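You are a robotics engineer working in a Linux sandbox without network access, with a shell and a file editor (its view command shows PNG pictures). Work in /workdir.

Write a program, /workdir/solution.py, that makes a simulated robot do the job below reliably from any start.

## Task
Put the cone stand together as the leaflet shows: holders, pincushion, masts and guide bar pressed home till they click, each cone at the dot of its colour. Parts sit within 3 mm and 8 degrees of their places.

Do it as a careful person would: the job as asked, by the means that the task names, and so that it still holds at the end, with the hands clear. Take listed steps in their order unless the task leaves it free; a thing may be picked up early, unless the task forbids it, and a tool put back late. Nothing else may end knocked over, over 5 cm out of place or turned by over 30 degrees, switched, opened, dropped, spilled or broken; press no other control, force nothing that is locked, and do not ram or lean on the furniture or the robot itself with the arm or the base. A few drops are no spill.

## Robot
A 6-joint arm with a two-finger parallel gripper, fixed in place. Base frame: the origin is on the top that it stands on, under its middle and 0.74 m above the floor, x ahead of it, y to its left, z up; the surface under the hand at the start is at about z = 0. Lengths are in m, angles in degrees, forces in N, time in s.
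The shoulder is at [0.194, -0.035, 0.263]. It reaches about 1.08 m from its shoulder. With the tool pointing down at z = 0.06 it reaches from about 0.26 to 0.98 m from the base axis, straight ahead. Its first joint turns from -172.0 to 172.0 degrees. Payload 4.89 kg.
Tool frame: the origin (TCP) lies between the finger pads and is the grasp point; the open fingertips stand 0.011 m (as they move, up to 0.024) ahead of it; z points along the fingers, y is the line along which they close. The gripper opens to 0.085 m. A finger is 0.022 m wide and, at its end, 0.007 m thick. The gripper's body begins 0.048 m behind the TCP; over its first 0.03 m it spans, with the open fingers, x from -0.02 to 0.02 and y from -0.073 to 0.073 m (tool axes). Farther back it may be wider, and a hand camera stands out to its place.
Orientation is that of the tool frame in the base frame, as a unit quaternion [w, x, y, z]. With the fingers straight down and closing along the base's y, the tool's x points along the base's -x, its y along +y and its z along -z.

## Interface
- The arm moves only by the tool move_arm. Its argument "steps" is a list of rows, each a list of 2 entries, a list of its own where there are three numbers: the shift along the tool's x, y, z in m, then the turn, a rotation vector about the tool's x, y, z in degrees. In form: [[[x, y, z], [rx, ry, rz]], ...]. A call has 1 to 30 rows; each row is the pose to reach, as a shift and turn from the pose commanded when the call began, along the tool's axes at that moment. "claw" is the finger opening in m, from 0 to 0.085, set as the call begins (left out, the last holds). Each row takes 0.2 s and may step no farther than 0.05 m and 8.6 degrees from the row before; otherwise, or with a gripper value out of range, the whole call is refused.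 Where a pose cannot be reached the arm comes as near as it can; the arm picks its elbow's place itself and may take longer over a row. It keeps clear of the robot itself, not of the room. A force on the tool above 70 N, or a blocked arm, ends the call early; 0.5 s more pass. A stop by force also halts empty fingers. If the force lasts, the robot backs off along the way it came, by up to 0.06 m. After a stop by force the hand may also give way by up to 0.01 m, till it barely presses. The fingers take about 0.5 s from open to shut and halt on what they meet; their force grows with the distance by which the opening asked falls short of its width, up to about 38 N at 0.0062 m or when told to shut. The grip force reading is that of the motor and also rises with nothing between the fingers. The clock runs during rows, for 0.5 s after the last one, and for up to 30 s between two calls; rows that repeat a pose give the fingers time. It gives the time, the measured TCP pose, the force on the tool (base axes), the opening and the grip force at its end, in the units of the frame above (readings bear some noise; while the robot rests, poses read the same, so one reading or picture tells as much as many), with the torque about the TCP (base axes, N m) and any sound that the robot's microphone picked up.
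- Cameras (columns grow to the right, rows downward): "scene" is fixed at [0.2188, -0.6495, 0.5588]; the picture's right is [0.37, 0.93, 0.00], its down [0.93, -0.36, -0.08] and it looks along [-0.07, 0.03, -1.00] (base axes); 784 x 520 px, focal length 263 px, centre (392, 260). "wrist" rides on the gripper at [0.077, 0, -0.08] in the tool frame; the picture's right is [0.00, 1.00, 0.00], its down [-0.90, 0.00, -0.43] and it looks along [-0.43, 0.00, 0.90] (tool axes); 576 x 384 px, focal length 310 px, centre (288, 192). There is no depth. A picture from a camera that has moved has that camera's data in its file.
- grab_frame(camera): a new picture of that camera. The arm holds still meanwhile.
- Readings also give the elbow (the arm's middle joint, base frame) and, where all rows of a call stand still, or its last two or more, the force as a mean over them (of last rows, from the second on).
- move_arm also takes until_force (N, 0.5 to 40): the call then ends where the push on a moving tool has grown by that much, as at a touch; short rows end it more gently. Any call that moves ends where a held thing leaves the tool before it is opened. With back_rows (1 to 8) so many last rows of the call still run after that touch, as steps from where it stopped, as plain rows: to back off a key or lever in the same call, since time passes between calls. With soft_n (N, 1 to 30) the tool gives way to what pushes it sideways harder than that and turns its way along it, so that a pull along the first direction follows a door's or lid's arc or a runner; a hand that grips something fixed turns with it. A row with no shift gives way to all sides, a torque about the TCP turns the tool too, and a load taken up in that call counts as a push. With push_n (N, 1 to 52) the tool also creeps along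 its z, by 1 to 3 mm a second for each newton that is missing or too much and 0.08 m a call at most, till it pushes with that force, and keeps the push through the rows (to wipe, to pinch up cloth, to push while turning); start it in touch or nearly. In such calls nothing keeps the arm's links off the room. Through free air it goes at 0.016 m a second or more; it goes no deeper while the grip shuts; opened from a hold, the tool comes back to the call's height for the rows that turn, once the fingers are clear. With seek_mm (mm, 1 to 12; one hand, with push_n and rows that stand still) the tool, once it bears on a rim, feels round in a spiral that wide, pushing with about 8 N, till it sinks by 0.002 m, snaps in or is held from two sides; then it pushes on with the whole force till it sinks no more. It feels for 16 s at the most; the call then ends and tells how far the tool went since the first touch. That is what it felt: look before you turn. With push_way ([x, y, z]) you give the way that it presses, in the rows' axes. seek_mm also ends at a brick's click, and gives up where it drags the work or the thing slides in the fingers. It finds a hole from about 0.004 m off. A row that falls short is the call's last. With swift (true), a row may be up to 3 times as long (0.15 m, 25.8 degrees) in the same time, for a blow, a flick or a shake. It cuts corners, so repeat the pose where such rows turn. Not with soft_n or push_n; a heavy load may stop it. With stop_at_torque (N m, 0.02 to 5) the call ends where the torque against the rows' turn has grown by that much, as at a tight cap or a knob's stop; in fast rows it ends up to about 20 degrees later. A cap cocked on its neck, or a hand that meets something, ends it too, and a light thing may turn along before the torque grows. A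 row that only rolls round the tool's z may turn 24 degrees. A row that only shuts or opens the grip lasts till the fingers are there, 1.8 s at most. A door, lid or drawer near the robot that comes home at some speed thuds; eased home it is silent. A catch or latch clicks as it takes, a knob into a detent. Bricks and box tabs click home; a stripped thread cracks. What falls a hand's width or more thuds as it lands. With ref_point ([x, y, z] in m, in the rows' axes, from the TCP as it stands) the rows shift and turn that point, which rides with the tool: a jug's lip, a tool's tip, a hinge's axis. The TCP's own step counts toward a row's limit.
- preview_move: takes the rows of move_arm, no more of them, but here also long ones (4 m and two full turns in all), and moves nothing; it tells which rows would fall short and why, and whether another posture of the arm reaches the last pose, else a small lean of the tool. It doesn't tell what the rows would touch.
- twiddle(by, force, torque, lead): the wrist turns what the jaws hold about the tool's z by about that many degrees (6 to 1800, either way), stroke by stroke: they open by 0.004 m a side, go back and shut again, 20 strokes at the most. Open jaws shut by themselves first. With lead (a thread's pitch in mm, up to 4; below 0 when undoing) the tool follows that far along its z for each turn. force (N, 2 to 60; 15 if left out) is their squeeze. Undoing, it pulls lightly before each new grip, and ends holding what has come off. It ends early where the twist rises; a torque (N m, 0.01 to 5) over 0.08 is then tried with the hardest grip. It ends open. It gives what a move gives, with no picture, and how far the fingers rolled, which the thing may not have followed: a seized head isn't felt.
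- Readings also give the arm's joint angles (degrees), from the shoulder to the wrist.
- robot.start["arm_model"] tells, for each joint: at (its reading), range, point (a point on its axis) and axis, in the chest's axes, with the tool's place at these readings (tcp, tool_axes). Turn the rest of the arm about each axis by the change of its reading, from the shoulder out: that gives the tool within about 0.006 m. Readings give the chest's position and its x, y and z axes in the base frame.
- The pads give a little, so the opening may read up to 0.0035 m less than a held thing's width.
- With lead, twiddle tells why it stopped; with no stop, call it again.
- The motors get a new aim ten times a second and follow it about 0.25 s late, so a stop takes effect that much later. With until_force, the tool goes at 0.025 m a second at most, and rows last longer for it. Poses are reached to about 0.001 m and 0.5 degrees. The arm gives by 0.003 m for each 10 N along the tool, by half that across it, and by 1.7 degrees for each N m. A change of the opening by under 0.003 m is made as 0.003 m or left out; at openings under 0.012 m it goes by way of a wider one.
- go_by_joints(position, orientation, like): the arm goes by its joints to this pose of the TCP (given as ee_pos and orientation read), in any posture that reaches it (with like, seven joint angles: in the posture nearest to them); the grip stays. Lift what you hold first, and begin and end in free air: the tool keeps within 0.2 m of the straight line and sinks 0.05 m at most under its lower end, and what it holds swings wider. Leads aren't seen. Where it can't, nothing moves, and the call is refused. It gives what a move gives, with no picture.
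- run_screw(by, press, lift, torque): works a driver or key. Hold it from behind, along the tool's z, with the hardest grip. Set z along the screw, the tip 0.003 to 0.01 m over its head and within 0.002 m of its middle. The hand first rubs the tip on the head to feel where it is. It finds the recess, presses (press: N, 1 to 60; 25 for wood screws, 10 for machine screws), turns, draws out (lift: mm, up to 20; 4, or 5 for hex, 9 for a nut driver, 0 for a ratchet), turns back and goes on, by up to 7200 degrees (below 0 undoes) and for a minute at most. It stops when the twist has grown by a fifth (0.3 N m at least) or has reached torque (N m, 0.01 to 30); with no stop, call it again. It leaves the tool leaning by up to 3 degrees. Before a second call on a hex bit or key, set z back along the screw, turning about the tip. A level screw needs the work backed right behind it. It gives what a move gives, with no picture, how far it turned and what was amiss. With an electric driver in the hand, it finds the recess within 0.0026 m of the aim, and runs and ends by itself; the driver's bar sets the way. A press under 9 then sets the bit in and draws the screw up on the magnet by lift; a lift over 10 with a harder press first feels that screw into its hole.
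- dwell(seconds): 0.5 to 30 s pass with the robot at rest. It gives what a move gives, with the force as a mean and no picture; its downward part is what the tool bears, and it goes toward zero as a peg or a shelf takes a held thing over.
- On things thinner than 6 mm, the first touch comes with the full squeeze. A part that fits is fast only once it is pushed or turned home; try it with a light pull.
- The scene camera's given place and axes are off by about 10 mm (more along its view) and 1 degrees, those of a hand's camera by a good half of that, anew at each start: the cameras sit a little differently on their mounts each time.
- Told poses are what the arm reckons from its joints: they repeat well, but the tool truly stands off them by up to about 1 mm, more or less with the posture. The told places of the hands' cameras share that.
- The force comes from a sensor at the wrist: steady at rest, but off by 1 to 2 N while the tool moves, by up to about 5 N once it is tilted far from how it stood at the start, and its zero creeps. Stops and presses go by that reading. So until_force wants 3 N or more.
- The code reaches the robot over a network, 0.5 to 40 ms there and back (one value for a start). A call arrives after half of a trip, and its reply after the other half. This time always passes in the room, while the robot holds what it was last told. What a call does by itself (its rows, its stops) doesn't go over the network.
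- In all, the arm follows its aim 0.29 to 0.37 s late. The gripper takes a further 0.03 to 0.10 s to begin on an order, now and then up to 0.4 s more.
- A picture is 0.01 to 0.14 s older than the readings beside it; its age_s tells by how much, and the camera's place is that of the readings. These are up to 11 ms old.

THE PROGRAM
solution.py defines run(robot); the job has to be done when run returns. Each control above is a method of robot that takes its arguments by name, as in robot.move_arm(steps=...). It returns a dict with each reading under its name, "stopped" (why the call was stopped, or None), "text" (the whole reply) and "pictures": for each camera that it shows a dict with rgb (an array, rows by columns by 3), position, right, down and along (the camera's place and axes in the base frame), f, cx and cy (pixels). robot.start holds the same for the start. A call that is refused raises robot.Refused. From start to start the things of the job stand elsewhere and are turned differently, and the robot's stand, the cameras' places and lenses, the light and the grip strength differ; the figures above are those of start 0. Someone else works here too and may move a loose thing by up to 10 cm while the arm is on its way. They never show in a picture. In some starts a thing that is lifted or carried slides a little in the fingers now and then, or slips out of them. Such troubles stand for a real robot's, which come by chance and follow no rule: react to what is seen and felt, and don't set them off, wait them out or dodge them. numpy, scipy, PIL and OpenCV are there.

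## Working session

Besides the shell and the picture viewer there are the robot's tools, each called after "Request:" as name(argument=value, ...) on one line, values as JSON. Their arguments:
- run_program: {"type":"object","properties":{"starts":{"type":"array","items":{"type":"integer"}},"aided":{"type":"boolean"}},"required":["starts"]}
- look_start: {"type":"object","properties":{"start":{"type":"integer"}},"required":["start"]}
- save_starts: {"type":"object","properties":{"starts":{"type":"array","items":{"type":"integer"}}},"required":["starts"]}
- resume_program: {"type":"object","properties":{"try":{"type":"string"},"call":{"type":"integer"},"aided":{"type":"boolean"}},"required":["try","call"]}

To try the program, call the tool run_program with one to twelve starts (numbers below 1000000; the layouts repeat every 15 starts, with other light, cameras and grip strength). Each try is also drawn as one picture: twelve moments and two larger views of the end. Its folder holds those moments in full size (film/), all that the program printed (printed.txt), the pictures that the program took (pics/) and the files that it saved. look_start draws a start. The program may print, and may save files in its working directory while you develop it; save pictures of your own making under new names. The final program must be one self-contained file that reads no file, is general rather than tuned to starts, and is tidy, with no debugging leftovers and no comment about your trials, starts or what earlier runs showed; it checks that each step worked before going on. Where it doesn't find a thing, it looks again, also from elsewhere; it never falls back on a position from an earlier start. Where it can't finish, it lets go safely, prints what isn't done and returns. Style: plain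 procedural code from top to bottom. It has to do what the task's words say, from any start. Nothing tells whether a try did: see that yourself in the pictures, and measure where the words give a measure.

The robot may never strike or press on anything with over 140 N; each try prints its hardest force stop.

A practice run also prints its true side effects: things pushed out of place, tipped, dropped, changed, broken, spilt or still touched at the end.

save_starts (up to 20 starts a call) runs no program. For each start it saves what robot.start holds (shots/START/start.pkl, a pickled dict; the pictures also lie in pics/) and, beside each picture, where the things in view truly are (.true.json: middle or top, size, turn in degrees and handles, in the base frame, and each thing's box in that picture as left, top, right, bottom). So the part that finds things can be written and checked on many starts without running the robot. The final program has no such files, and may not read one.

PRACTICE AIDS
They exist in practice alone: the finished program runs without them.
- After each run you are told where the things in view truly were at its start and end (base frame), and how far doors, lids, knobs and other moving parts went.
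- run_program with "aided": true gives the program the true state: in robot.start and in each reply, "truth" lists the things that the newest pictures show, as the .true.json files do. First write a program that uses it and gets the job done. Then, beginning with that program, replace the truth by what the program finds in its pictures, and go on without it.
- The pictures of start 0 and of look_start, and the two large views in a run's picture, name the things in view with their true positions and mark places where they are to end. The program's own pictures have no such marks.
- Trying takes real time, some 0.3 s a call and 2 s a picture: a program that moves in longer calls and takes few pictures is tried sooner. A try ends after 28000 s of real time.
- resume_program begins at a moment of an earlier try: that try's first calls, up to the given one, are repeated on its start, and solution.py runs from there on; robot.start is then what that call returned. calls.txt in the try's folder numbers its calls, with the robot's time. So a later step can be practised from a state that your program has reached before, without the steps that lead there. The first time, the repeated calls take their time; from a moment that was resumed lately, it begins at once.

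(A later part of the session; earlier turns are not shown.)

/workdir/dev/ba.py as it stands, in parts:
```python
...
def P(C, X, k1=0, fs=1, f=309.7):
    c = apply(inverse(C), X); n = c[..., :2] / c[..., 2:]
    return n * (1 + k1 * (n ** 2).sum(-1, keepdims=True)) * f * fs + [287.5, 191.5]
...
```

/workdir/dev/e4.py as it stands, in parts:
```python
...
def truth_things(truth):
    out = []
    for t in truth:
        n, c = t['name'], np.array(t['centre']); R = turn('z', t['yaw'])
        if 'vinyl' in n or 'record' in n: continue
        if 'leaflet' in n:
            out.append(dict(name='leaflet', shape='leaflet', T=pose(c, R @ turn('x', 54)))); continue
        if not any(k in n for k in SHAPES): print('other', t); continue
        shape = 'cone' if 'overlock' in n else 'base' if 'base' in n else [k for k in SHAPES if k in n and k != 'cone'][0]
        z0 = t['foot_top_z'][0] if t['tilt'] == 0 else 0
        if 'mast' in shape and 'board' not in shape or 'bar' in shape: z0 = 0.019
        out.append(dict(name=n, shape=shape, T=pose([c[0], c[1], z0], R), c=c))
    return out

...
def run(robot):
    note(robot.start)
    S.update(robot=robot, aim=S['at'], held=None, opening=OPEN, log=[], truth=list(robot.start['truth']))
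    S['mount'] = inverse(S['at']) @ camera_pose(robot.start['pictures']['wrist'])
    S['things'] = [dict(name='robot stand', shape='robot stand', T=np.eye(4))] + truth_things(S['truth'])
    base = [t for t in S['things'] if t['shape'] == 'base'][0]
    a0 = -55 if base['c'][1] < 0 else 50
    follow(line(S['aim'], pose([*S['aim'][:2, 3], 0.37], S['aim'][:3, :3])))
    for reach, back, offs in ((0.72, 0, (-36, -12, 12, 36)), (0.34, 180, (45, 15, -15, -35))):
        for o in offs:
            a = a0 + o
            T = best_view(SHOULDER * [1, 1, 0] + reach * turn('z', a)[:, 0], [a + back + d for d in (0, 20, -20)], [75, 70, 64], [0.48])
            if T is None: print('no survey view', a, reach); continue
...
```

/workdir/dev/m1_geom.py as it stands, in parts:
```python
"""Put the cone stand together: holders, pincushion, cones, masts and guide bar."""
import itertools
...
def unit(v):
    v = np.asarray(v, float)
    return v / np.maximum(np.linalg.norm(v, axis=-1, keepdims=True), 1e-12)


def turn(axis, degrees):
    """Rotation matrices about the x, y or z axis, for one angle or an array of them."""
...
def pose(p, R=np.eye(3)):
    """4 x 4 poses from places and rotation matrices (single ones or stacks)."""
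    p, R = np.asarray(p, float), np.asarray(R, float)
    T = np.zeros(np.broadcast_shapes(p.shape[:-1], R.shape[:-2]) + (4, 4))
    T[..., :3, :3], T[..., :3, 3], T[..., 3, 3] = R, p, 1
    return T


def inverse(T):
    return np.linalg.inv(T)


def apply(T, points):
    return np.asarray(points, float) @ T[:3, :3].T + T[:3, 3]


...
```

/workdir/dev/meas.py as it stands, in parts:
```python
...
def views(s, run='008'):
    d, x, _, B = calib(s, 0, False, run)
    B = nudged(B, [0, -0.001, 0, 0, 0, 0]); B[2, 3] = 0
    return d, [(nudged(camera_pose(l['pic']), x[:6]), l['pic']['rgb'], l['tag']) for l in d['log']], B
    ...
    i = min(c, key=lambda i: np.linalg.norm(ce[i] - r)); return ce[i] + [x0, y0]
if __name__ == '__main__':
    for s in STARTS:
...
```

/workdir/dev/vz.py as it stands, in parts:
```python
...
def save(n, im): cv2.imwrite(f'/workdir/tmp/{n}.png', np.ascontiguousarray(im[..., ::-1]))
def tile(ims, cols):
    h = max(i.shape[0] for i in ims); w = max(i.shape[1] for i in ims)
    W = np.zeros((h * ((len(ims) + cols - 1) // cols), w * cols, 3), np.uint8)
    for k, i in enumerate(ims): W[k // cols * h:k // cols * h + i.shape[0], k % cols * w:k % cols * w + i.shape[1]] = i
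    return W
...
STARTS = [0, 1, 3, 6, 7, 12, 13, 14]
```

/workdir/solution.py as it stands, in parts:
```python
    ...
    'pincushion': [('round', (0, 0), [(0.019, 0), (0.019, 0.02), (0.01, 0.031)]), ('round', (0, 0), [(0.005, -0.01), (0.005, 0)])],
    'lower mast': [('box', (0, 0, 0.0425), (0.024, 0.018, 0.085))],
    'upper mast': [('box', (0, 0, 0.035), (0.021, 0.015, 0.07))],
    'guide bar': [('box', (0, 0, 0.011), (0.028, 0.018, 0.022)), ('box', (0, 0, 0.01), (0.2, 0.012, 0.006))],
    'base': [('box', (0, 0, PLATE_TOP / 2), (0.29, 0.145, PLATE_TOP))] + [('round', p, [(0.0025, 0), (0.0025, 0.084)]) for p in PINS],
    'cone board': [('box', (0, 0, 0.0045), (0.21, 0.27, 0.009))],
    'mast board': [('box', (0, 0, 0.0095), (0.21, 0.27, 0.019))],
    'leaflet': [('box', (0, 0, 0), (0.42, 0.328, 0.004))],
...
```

View /workdir/tmp/a.png

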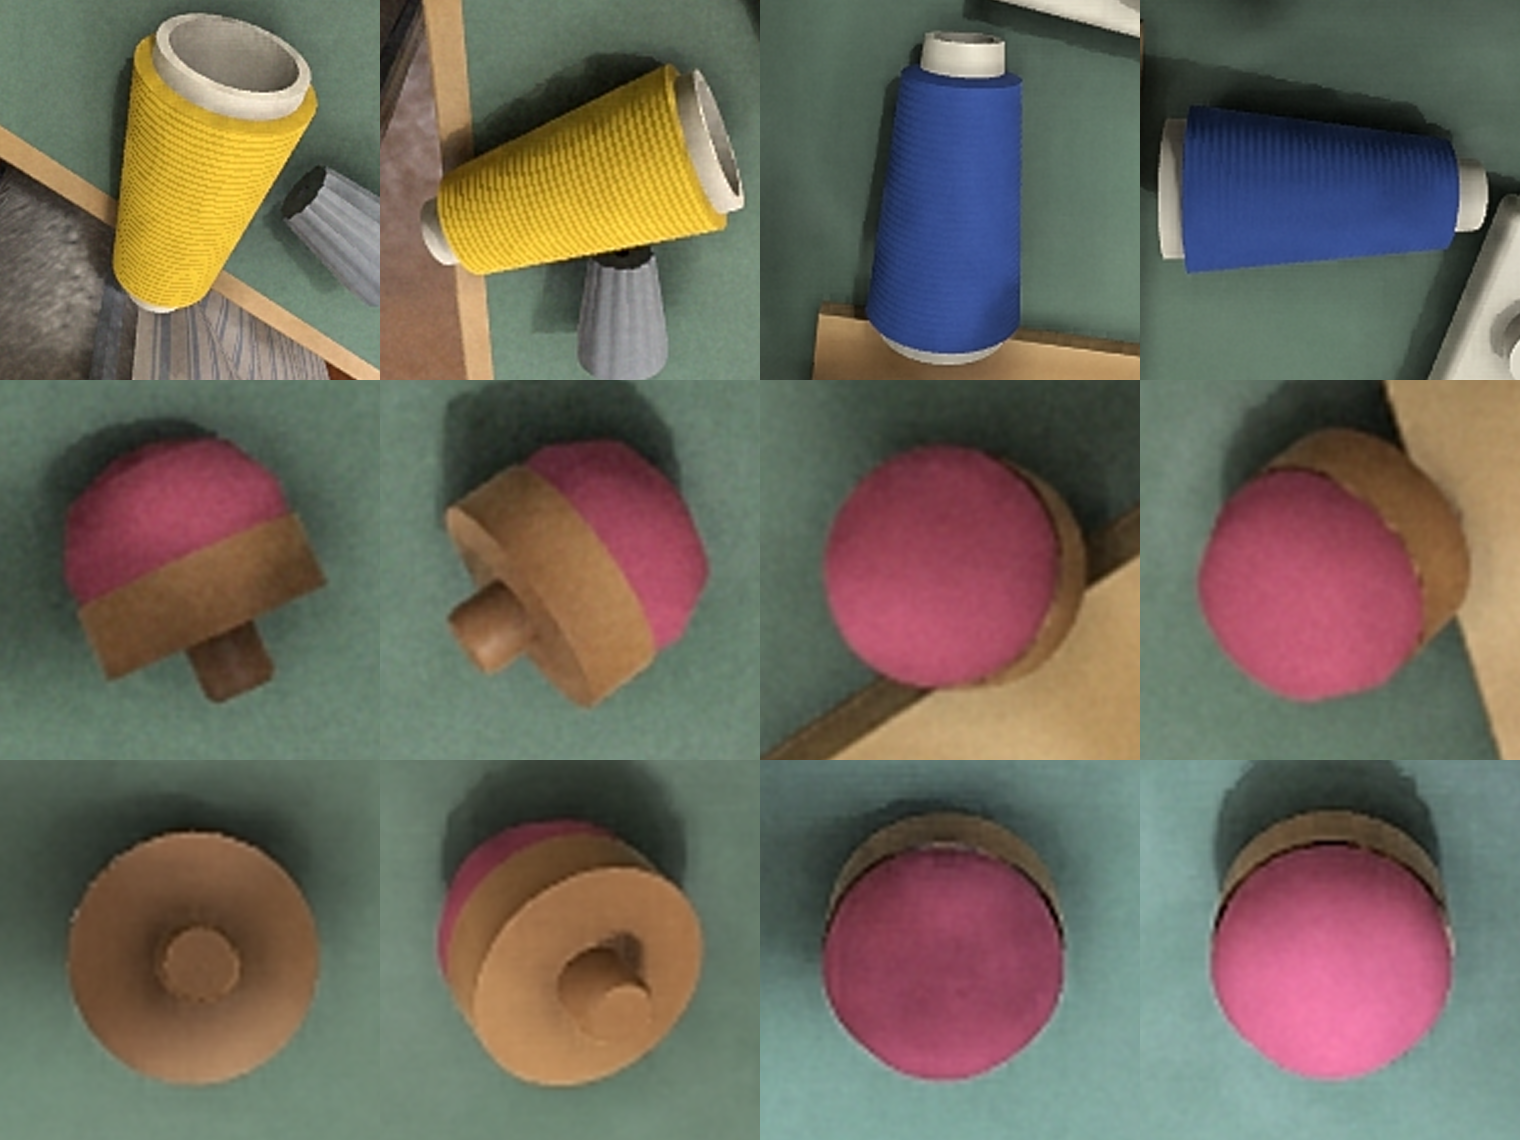

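```bash
cd /workdir/dev; cat > m2_shapes.py <<'EOF'


# ---------------------------------------------------------------- the things' shapes
# A shape is a list of convex solids in the thing's own frame, whose origin is the middle of the face that it seats on:
# ('box', middle, size, colour) or ('round', (x, y), [(radius, height), ...], colour). Flat ones are marks and holes.

PLATE_TOP, PIN_TOP = 0.022, 0.084
PIN_X, PIN_Y, DOT_Y = (-0.1035, -0.0345, 0.0345, 0.1035), -0.022, -0.06
SLOT_SEAT, ROUND_SEAT = (0, 0.048, 0.038), (0.1, 0.044, 0.032)
CONE_COLOURS = ('red', 'yellow', 'green', 'blue')
SHAPES = {
    'holder': [('round', (0, 0), [(0.017, 0), (0.0105, 0.044)], 'grey')],
    'cone': [('round', (0, 0), [(0.026, 0.008), (0.018, 0.089)], 'thread'),
             ('round', (0, 0), [(0.022, 0), (0.0212, 0.008)], 'white'),
             ('round', (0, 0), [(0.013, 0.089), (0.012, 0.098)], 'white')],
    'pincushion': [('round', (0, 0), [(0.0175, 0.012), (0.0185, 0.019), (0.013, 0.027), (0.005, 0.031)], 'pink'),
                   ('round', (0, 0), [(0.019, 0), (0.019, 0.012)], 'wood'),
                   ('round', (0, 0), [(0.005, -0.01), (0.006, -0.008), (0.006, 0)], 'wood')],
    'lower mast': [('box', (0, 0, 0.0425), (0.024, 0.018, 0.085), 'dark green'),
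                   ('box', (0, 0, 0.085), (0.012, 0.0063, 0), 'black'),
                   ('box', (0, 0, -0.0065), (0.011, 0.005, 0.013), None)],
    'upper mast': [('box', (0, 0, 0.035), (0.021, 0.015, 0.07), 'white'),
                   ('box', (0, 0, 0.07), (0.012, 0.0063, 0), 'black'),
                   ('box', (0, 0, -0.0065), (0.011, 0.005, 0.013), None)],
    'guide bar': [('box', (0, 0, 0.011), (0.028, 0.018, 0.022), 'black'),
                  ('box', (0, 0, 0.01), (0.2, 0.012, 0.006), 'black'),
                  ('box', (0, 0, -0.0065), (0.011, 0.005, 0.013), None)]
    + [('round', (x, 0), [(0.004, 0.0135), (0.004, 0.0135)], 'white') for x in (-0.09, -0.034, 0.034, 0.09)],
    'base': [('box', (0, 0, 0.013), (0.29, 0.145, 0.018), 'white'),
             ('box', (0, 0.048, 0.03), (0.028, 0.022, 0.016), None),
             ('round', ROUND_SEAT[:2], [(0.0155, PLATE_TOP), (0.0155, ROUND_SEAT[2])], None)]
    + [('round', (x, PIN_Y), [(0.002, PLATE_TOP), (0.002, PIN_TOP)], None) for x in PIN_X],
    'base marks': [('round', (x, DOT_Y), [(0.006, PLATE_TOP)] * 2, 'not white') for x in PIN_X]
    + [('box', SLOT_SEAT, (0.012, 0.0063, 0), 'black'), ('round', ROUND_SEAT[:2], [(0.0064, ROUND_SEAT[2])] * 2, 'black')],
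    'cone board': [('box', (0, 0, 0.0045), (0.21, 0.27, 0.009), 'wood')],
    'mast board': [('box', (0, 0, 0.011), (0.21, 0.27, 0.016), 'wood')],
    'leaflet': [('box', (0, 0, 0), (0.42, 0.328, 0.004), 'white')],
    'robot stand': [('box', (0.015, -0.04, 0.085), (0.275, 0.345, 0.032), None),
                    ('round', (0, 0), [(0.11, 0), (0.11, 0.08)], None),
                    ('round', (0.06, 0), [(0.07, 0.1), (0.065, 0.33)], None),
                    ('round', (-0.085, -0.17), [(0.035, 0.1), (0.035, 1.0)], None)],
}


def solid_distance(solid, local):
    form, at, size, _ = solid
    if form == 'box':
        over = np.abs(local - at) - np.array(size) / 2
    else:
        radius, height = np.array(size).T
        side = np.hypot(local[..., 0] - at[0], local[..., 1] - at[1]) - np.interp(local[..., 2], height, radius)
        over = np.stack([side, np.maximum(height[0] - local[..., 2], local[..., 2] - height[-1])], -1)
    return np.linalg.norm(np.maximum(over, 0), axis=-1) + np.minimum(over.max(-1), 0)


def distance_to(thing, points):
    """Distance from points to a thing; below zero inside it."""
    local = (points - thing['T'][:3, 3]) @ thing['T'][:3, :3]
    return np.min([solid_distance(solid, local) for solid in SHAPES[thing['shape']]], 0)


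def corners(solid):
    """Points whose convex hull is the solid."""
    form, at, size, _ = solid
    if form == 'box':
        return np.array(list(itertools.product((-0.5, 0.5), repeat=3))) * size + at
    around = turn('z', np.arange(0, 360, 9))[:, :, 0]
    return np.vstack([around * radius + [at[0], at[1], height] for radius, height in size])


def skin(shape, spacing):
    """Points spread over a shape's surface."""
    points = []
    for form, at, size, _ in SHAPES[shape]:
        if form == 'box':
            axes = [np.linspace(-0.5, 0.5, int(s / spacing) + 2) for s in size]
            grid = np.stack(np.meshgrid(*axes), -1).reshape(-1, 3)
            points.append(grid[np.abs(grid).max(1) > 0.499] * size + at)
        else:
            radius, height = np.array(size).T
            around = turn('z', np.arange(0, 360, 30))[:, :, 0]
            for h in np.linspace(height[0], height[-1], int(np.ptp(height) / spacing) + 2):
                points.append(around * np.interp(h, height, radius) + [at[0], at[1], h])
    return np.vstack(points)
EOF
cat > label.py <<'EOF'
from meas import *
import ba
def tthings(truth, B):
    out = []
    for t in truth:
        n, c = t['name'], np.array(t['centre']); R = turn('z', t['yaw'])
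        if 'vinyl' in n or 'record' in n or not any(k in n for k in SHAPES): continue
        if 'leaflet' in n: out.append(dict(name=n, shape='leaflet', T=pose(c, R @ turn('x', 54)), c=c, up=True)); continue
        shape = 'cone' if 'overlock' in n else 'base' if 'base' in n else [k for k in SHAPES if k in n and k != 'cone'][0]
        z0 = t['foot_top_z'][0] + (0.013 if shape in ('lower mast', 'upper mast', 'guide bar') else 0.01 if shape == 'pincushion' else 0)
        out.append(dict(name=n, shape=shape, T=B if shape == 'base' else pose([c[0], c[1], z0], R), c=c, up=t['tilt'] == 0, tilt=t['tilt']))
    return out
def hull(C, X):
    c = apply(inverse(C), X)
    if c[:, 2].min() < 0.02: return None
    return cv2.convexHull(np.round(P(C, X)).astype(np.int32))
NAMES = ['?', 'mat', 'wood', 'grey', 'red', 'yellow', 'green', 'blue', 'pink', 'dark green', 'white', 'black', 'wmast', 'pwood']
def labels(d, V, B):
    T = tthings(d['truth'], B); out = []
    if not any(t['shape'] == 'cone board' for t in T): pass
    for (C, rgb, tag), l in zip(V, d['log']):
        L = np.zeros((384, 576), np.uint8)
        def paint(X, name, grow=5):
            h = hull(C, X)
            if h is None: return
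            cv2.fillConvexPoly(L, h, NAMES.index(name)); cv2.polylines(L, [h], True, 0, grow)
        Y, X = np.mgrid[:384, :576]; ray = np.dstack([(X - 287.5) / 309.7, (Y - 191.5) / 309.7, np.ones_like(X)]) @ C[:3, :3].T
        G = C[:3, 3] - ray * (C[2, 3] / ray[..., 2:])
        if B[1, 3] > 0: gx, gy = 0.55 - G[..., 1], G[..., 0] - 0.95
        else: gx, gy = G[..., 0], G[..., 1]
        L[(gx > 0.13) & (gx < 0.5) & (gy > -0.92) & (gy < -0.1) & (ray[..., 2] < 0)] = 1
        for t in sorted(T, key=lambda t: (t['shape'] not in ('base', 'cone board', 'mast board'), -np.linalg.norm(t['c'] - C[:3, 3]))):
            if not t['up']:
                ball = unit(np.random.randn(200, 3))
                paint(t['c'] + ball * (0.056 if t['shape'] == 'cone' else 0.03), '?')
                if t['shape'] != 'pincushion': paint(t['c'] + ball * (0.018 if t['shape'] == 'cone' else 0.012), 'grey' if t['shape'] == 'holder' else t['name'].split()[0], 1)
                continue
            for so in sorted(SHAPES[t['shape']], key=lambda so: corners(so)[:, 2].max()):
                col = so[3] or '?'
                if col == 'thread': col = t['name'].split()[0]
                if t['shape'] == 'upper mast' and col == 'white': col = 'wmast'
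                if t['shape'] == 'pincushion' and col == 'wood': col = 'pwood'
                if t['shape'] in ('leaflet', 'cone') and col == 'white' or (col == 'black' and t['shape'] != 'guide bar') or (t['shape'] == 'guide bar' and col == 'white'): col = '?'
                paint(apply(t['T'], corners(so)), col, 3 if t['shape'] in ('guide bar', 'upper mast', 'lower mast', 'pincushion') else 5)
            if t['shape'] == 'base':
                for so in SHAPES['base marks']: paint(apply(t['T'], corners(so)), '?')
        h = hull(C, corners(SHAPES['robot stand'][0]))
        if h is not None: cv2.fillConvexPoly(L, h, 0); cv2.polylines(L, [h], True, 0, 9)
        L[215:, :195] = 0; L[215:, 375:] = 0
        out.append(L)
    return out
if __name__ == '__main__':
    D = {}
    for s in STARTS:
        d, V, B = views(s)
        have = [t['name'] for t in d['truth']]
        if 'cone board' not in have: d['truth'].append(dict(name='cone board', centre=[0.26, -0.765, 0.005] if B[1, 3] < 0 else [0.185, 0.29, 0.005], yaw=90 if B[1, 3] < 0 else 0, tilt=0, foot_top_z=[0, 0]))
        Ls = labels(d, V, B); px = {}
        for (C, rgb, tag), L in zip(V, Ls):
            im = cv2.GaussianBlur(rgb.astype(np.float32), (0, 0), 0.8)
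            for k, n in enumerate(NAMES):
                if k and (L == k).any(): px.setdefault(n, []).append(im[L == k][::(1 if k > 2 and k != 10 else 23)])
        D[s] = {n: np.vstack(v) for n, v in px.items()}
        print(s, {n: np.median(v, 0).astype(int).tolist() for n, v in D[s].items() if n in ('mat', 'white', 'grey', 'wood')})
    pickle.dump(D, open('/workdir/tmp/px.pkl', 'wb'))
    cols = dict(zip(NAMES[1:], [(0, 160, 160), (230, 140, 30), (120, 120, 255), (255, 0, 0), (220, 220, 0), (0, 255, 0), (0, 0, 255), (255, 100, 200), (0, 110, 0), (255, 255, 255), (130, 0, 130), (170, 170, 170), (140, 70, 20)]))
    ims = []
    for mode in range(2):
        im = np.zeros((800, 800, 3), np.uint8); im[400] = im[:, 400] = 50
        for rep in range(6):
          for s in STARTS:
            m = np.median(np.log(D[s]['mat'] + 4), 0)
            for n, v in D[s].items():
                v = np.log(v[np.random.randint(len(v), size=50)] + 4) - m
                a, b, l = v[:, 0] - v[:, 1], v[:, 2] - v[:, 1], v.mean(1)
                x, y = (400 + a * 330, 400 - b * 330) if mode == 0 else (300 + a * 500, 300 - l * 250)
                for xx, yy in zip(x, y): cv2.circle(im, (int(xx), int(yy)), 1, cols[n], -1)
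        ims.append(im)
    save('a', tile(ims, 2))
EOF
python3 label.py
```

```text
0 {'mat': [88, 107, 88], 'wood': [145, 118, 76], 'grey': [84, 85, 81], 'white': [183, 179, 156]}
1 {'mat': [77, 100, 94], 'wood': [142, 124, 93], 'white': [184, 193, 191], 'grey': [73, 81, 90]}
3 {'mat': [102, 131, 124], 'wood': [188, 163, 125], 'grey': [98, 104, 112], 'white': [205, 211, 209]}
6 {'mat': [90, 110, 95], 'wood': [153, 126, 86], 'grey': [84, 85, 85], 'white': [213, 208, 192]}
7 {'mat': [97, 119, 102], 'wood': [162, 132, 90], 'grey': [103, 106, 108], 'white': [221, 216, 198]}
12 {'mat': [121, 155, 145], 'wood': [194, 168, 125], 'grey': [131, 141, 155], 'white': [253, 254, 253]}
13 {'mat': [116, 138, 119], 'wood': [207, 166, 117], 'grey': [108, 107, 107], 'white': [244, 234, 217]}
14 {'mat': [99, 121, 103], 'wood': [170, 138, 94], 'grey': [105, 107, 108], 'white': [221, 216, 199]}
```

View /workdir/tmp/a.png

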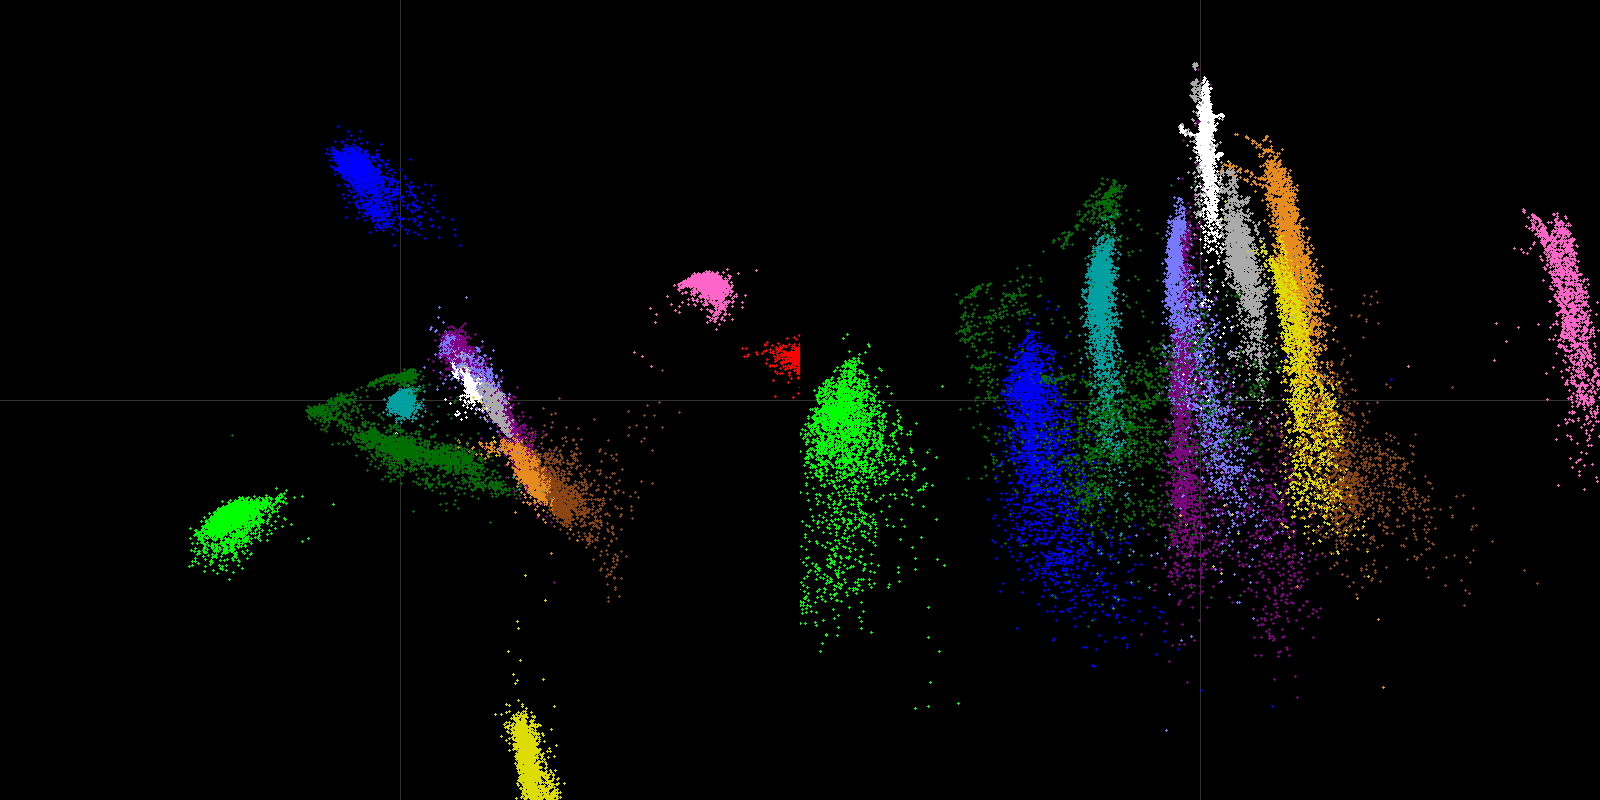

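```bash
cd /workdir/dev; python3 - <<'EOF'
import pickle, numpy as np
D=pickle.load(open('/workdir/tmp/px.pkl','rb'))
A=np.array([[0.55,0.28,-0.83],[0.83,-1.38,0.55],[1/3,1/3,1/3]])
for n in D[0].keys()|D[1].keys():
    v=np.vstack([(np.log(D[s][n][np.random.randint(len(D[s][n]),size=3000)]+4)-np.median(np.log(D[s]['mat']+4),0))@A.T for s in D if n in D[s]])
    parts=[v] if n not in('grey','dark green','wood','black','wmast') else [v[v[:,2]>c1][v[v[:,2]>c1][:,2]<=c2] for c1,c2 in ((-3,-0.7),(-0.7,-0.3),(-0.3,0.2),(0.2,3))]
    for p in parts:
        if len(p)>100: print(n.ljust(11),str(len(p)).ljust(6),*[np.round(np.percentile(p[:,k],[2,16,50,84,98]),2) for k in range(3)])
EOF
```

```text
black       10248  [-0.08 -0.04  0.02  0.31  0.43] [0.17 0.2  0.23 0.25 0.28] [-1.39 -1.12 -0.9  -0.76 -0.71]
black       8636   [-0.08 -0.06 -0.04  0.04  0.32] [0.2  0.21 0.23 0.24 0.26] [-0.69 -0.64 -0.5  -0.35 -0.31]
black       4472   [-0.07 -0.06 -0.04 -0.02  0.05] [0.2  0.22 0.23 0.24 0.25] [-0.3  -0.27 -0.2  -0.01  0.18]
black       644    [-0.04 -0.04 -0.03  0.01  0.06] [0.21 0.22 0.23 0.23 0.24] [0.2  0.23 0.27 0.46 0.74]
grey        2017   [-0.11  0.06  0.12  0.2   0.33] [0.15 0.2  0.23 0.26 0.29] [-1.45 -0.98 -0.82 -0.73 -0.7 ]
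grey        5699   [-0.05 -0.02  0.05  0.11  0.18] [0.19 0.21 0.23 0.25 0.27] [-0.69 -0.62 -0.47 -0.35 -0.31]
grey        12580  [-0.08 -0.07 -0.05 -0.01  0.05] [0.2  0.21 0.22 0.23 0.25] [-0.28 -0.18  0.01  0.14  0.19]
grey        3704   [-0.08 -0.07 -0.05 -0.04 -0.03] [0.2  0.21 0.22 0.23 0.24] [0.2  0.22 0.26 0.32 0.39]
red         24000  [0.52 0.57 0.63 0.72 0.85] [1.02 1.08 1.13 1.17 1.24] [-1.37 -1.1  -0.73 -0.46 -0.28]
wmast       413    [0.15 0.2  0.25 0.29 0.33] [0.19 0.21 0.22 0.24 0.26] [-0.57 -0.47 -0.4  -0.33 -0.3 ]
wmast       12252  [0.12 0.15 0.18 0.23 0.26] [0.21 0.22 0.23 0.24 0.26] [-0.24 -0.07  0.08  0.16  0.2 ]
wmast       11334  [-0.02  0.02  0.13  0.17  0.21] [0.21 0.22 0.23 0.24 0.25] [0.2  0.23 0.31 0.59 0.88]
dark green  3517   [0.   0.08 0.15 0.25 0.34] [-0.18 -0.14 -0.1  -0.04  0.03] [-1.11 -0.89 -0.8  -0.74 -0.71]
dark green  11713  [-0.08  0.06  0.14  0.26  0.39] [-0.21 -0.13 -0.05  0.04  0.11] [-0.68 -0.62 -0.5  -0.36 -0.31]
dark green  5820   [-0.13 -0.11  0.    0.25  0.36] [-0.25 -0.22 -0.07  0.06  0.13] [-0.3  -0.26 -0.15  0.02  0.17]
dark green  2950   [-0.09 -0.07 -0.05 -0.04  0.01] [-0.04  0.01  0.05  0.07  0.09] [0.21 0.27 0.37 0.44 0.47]
green       24000  [-0.02 -0.01  0.01  0.05  0.1 ] [-0.73 -0.67 -0.62 -0.58 -0.5 ] [-1.21 -0.8  -0.53 -0.39 -0.27]
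blue        24000  [-0.71 -0.68 -0.65 -0.57 -0.45] [0.23 0.26 0.28 0.3  0.36] [-1.24 -0.94 -0.54 -0.32 -0.19]
pwood       15000  [0.33 0.42 0.52 0.58 0.75] [0.2  0.22 0.25 0.3  0.44] [-1.05 -0.87 -0.71 -0.49 -0.21]
pink        15000  [0.18 0.2  0.22 0.26 0.31] [0.9  0.94 0.97 0.99 1.01] [-0.59 -0.3   0.    0.23  0.32]
white       24000  [0.03 0.05 0.07 0.09 0.12] [0.18 0.2  0.21 0.22 0.24] [0.08 0.48 0.62 0.74 0.82]
mat         24000  [-0.02 -0.01  0.    0.02  0.05] [-0.03 -0.01  0.    0.02  0.04] [-0.65 -0.25  0.    0.12  0.23]
wood        196    [0.03 0.39 0.48 0.59 0.83] [0.11 0.16 0.21 0.23 0.27] [-1.69 -1.14 -0.88 -0.74 -0.71]
wood        1512   [0.32 0.41 0.45 0.49 0.54] [0.15 0.19 0.21 0.23 0.25] [-0.68 -0.57 -0.43 -0.33 -0.3 ]
wood        10417  [0.33 0.38 0.42 0.45 0.48] [0.17 0.19 0.21 0.22 0.24] [-0.28 -0.13  0.05  0.16  0.2 ]
wood        11875  [0.27 0.31 0.35 0.39 0.43] [0.15 0.19 0.2  0.21 0.23] [0.21 0.25 0.37 0.5  0.59]
yellow      24000  [0.99 1.06 1.13 1.26 1.44] [-0.42 -0.33 -0.28 -0.25 -0.2 ] [-0.88 -0.61 -0.15  0.08  0.22]
```

```bash
cd /workdir; ls; ls dev; wc -l dev/*.py; cat dev/m1_geom.py dev/m2_shapes.py
```

```text
dev
pics
runs
shots
solution.py
start0
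tmp
ba.py
crops.py
e1.py
e2.py
e3.py
e4.py
label.py
lib0.py
m1_geom.py
m2_shapes.py
m3_arm.py
meas.py
mont.py
vz.py
   44 dev/ba.py
   11 dev/crops.py
   21 dev/e1.py
   20 dev/e2.py
   18 dev/e3.py
   62 dev/e4.py
   79 dev/label.py
   70 dev/lib0.py
   83 dev/m1_geom.py
   84 dev/m2_shapes.py
  191 dev/m3_arm.py
   30 dev/meas.py
    9 dev/mont.py
   22 dev/vz.py
  744 total
"""Put the cone stand together: holders, pincushion, cones, masts and guide bar."""
import itertools

import cv2
import numpy as np
from scipy.optimize import least_squares
from scipy.spatial.transform import Rotation

UP = np.array([0., 0., 1.])
DOWN = np.diag([-1., 1., -1.])      # tool axes with the fingers straight down
S = {}                              # what is known of the robot and of the table


class Trouble(Exception):
    """A step did not work out; the caller may look again and try anew."""


# ---------------------------------------------------------------- small geometry

def unit(v):
    v = np.asarray(v, float)
    return v / np.maximum(np.linalg.norm(v, axis=-1, keepdims=True), 1e-12)


def turn(axis, degrees):
    """Rotation matrices about the x, y or z axis, for one angle or an array of them."""
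    a = np.radians(np.asarray(degrees, float))
    i, j, k = {'x': (0, 1, 2), 'y': (1, 2, 0), 'z': (2, 0, 1)}[axis]
    R = np.zeros(a.shape + (3, 3))
    R[..., i, i] = 1
    R[..., j, j] = R[..., k, k] = np.cos(a)
    R[..., k, j] = np.sin(a)
    R[..., j, k] = -np.sin(a)
    return R


def from_rotvec(v):
    return cv2.Rodrigues(np.asarray(v, float))[0]


def to_rotvec(R):
    return Rotation.from_matrix(R).as_rotvec()


def swing(a, b):
    """The shortest rotation that takes direction a to direction b."""
    axis = np.cross(a, b)
    if np.linalg.norm(axis) < 1e-9:
        axis = np.cross(a, [0.6, 0.8, 0.01]) * 1e-12
    return from_rotvec(axis / np.linalg.norm(axis) * np.arctan2(np.linalg.norm(axis), np.dot(a, b)))


def angle(a, b):
    return np.degrees(np.arccos(np.clip(np.dot(unit(a), unit(b)), -1, 1)))


def heading(v):
    return np.degrees(np.arctan2(v[1], v[0]))


def pose(p, R=np.eye(3)):
    """4 x 4 poses from places and rotation matrices (single ones or stacks)."""
    p, R = np.asarray(p, float), np.asarray(R, float)
    T = np.zeros(np.broadcast_shapes(p.shape[:-1], R.shape[:-2]) + (4, 4))
    T[..., :3, :3], T[..., :3, 3], T[..., 3, 3] = R, p, 1
    return T


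def inverse(T):
    return np.linalg.inv(T)


def apply(T, points):
    return np.asarray(points, float) @ T[:3, :3].T + T[:3, 3]


def shifted(T, offset):
    return pose(T[..., :3, 3] + offset, T[..., :3, :3])


def nudged(T, change):
    """T after a shift and a turn (six numbers) along its own axes."""
    return T @ pose(change[:3], from_rotvec(change[3:]))


# ---------------------------------------------------------------- the things' shapes
# A shape is a list of convex solids in the thing's own frame, whose origin is the middle of the face that it seats on:
# ('box', middle, size, colour) or ('round', (x, y), [(radius, height), ...], colour). Flat ones are marks and holes.

PLATE_TOP, PIN_TOP = 0.022, 0.084
PIN_X, PIN_Y, DOT_Y = (-0.1035, -0.0345, 0.0345, 0.1035), -0.022, -0.06
SLOT_SEAT, ROUND_SEAT = (0, 0.048, 0.038), (0.1, 0.044, 0.032)
CONE_COLOURS = ('red', 'yellow', 'green', 'blue')
SHAPES = {
    'holder': [('round', (0, 0), [(0.017, 0), (0.0105, 0.044)], 'grey')],
    'cone': [('round', (0, 0), [(0.026, 0.008), (0.018, 0.089)], 'thread'),
             ('round', (0, 0), [(0.022, 0), (0.0212, 0.008)], 'white'),
             ('round', (0, 0), [(0.013, 0.089), (0.012, 0.098)], 'white')],
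    'pincushion': [('round', (0, 0), [(0.0175, 0.012), (0.0185, 0.019), (0.013, 0.027), (0.005, 0.031)], 'pink'),
                   ('round', (0, 0), [(0.019, 0), (0.019, 0.012)], 'wood'),
                   ('round', (0, 0), [(0.005, -0.01), (0.006, -0.008), (0.006, 0)], 'wood')],
    'lower mast': [('box', (0, 0, 0.0425), (0.024, 0.018, 0.085), 'dark green'),
                   ('box', (0, 0, 0.085), (0.012, 0.0063, 0), 'black'),
                   ('box', (0, 0, -0.0065), (0.011, 0.005, 0.013), None)],
    'upper mast': [('box', (0, 0, 0.035), (0.021, 0.015, 0.07), 'white'),
                   ('box', (0, 0, 0.07), (0.012, 0.0063, 0), 'black'),
                   ('box', (0, 0, -0.0065), (0.011, 0.005, 0.013), None)],
    'guide bar': [('box', (0, 0, 0.011), (0.028, 0.018, 0.022), 'black'),
                  ('box', (0, 0, 0.01), (0.2, 0.012, 0.006), 'black'),
                  ('box', (0, 0, -0.0065), (0.011, 0.005, 0.013), None)]
    + [('round', (x, 0), [(0.004, 0.0135), (0.004, 0.0135)], 'white') for x in (-0.09, -0.034, 0.034, 0.09)],
    'base': [('box', (0, 0, 0.013), (0.29, 0.145, 0.018), 'white'),
             ('box', (0, 0.048, 0.03), (0.028, 0.022, 0.016), None),
             ('round', ROUND_SEAT[:2], [(0.0155, PLATE_TOP), (0.0155, ROUND_SEAT[2])], None)]
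    + [('round', (x, PIN_Y), [(0.002, PLATE_TOP), (0.002, PIN_TOP)], None) for x in PIN_X],
    'base marks': [('round', (x, DOT_Y), [(0.006, PLATE_TOP)] * 2, 'not white') for x in PIN_X]
    + [('box', SLOT_SEAT, (0.012, 0.0063, 0), 'black'), ('round', ROUND_SEAT[:2], [(0.0064, ROUND_SEAT[2])] * 2, 'black')],
    'cone board': [('box', (0, 0, 0.0045), (0.21, 0.27, 0.009), 'wood')],
    'mast board': [('box', (0, 0, 0.011), (0.21, 0.27, 0.016), 'wood')],
    'leaflet': [('box', (0, 0, 0), (0.42, 0.328, 0.004), 'white')],
    'robot stand': [('box', (0.015, -0.04, 0.085), (0.275, 0.345, 0.032), None),
                    ('round', (0, 0), [(0.11, 0), (0.11, 0.08)], None),
                    ('round', (0.06, 0), [(0.07, 0.1), (0.065, 0.33)], None),
                    ('round', (-0.085, -0.17), [(0.035, 0.1), (0.035, 1.0)], None)],
}


def solid_distance(solid, local):
    form, at, size, _ = solid
    if form == 'box':
        over = np.abs(local - at) - np.array(size) / 2
    else:
        radius, height = np.array(size).T
        side = np.hypot(local[..., 0] - at[0], local[..., 1] - at[1]) - np.interp(local[..., 2], height, radius)
        over = np.stack([side, np.maximum(height[0] - local[..., 2], local[..., 2] - height[-1])], -1)
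    return np.linalg.norm(np.maximum(over, 0), axis=-1) + np.minimum(over.max(-1), 0)


def distance_to(thing, points):
    """Distance from points to a thing; below zero inside it."""
    local = (points - thing['T'][:3, 3]) @ thing['T'][:3, :3]
    return np.min([solid_distance(solid, local) for solid in SHAPES[thing['shape']]], 0)


def corners(solid):
    """Points whose convex hull is the solid."""
    form, at, size, _ = solid
    if form == 'box':
        return np.array(list(itertools.product((-0.5, 0.5), repeat=3))) * size + at
    around = turn('z', np.arange(0, 360, 9))[:, :, 0]
    return np.vstack([around * radius + [at[0], at[1], height] for radius, height in size])


def skin(shape, spacing):
    """Points spread over a shape's surface."""
    points = []
    for form, at, size, _ in SHAPES[shape]:
        if form == 'box':
            axes = [np.linspace(-0.5, 0.5, int(s / spacing) + 2) for s in size]
            grid = np.stack(np.meshgrid(*axes), -1).reshape(-1, 3)
            points.append(grid[np.abs(grid).max(1) > 0.499] * size + at)
        else:
            radius, height = np.array(size).T
            around = turn('z', np.arange(0, 360, 30))[:, :, 0]
            for h in np.linspace(height[0], height[-1], int(np.ptp(height) / spacing) + 2):
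                points.append(around * np.interp(h, height, radius) + [at[0], at[1], h])
    return np.vstack(points)
```

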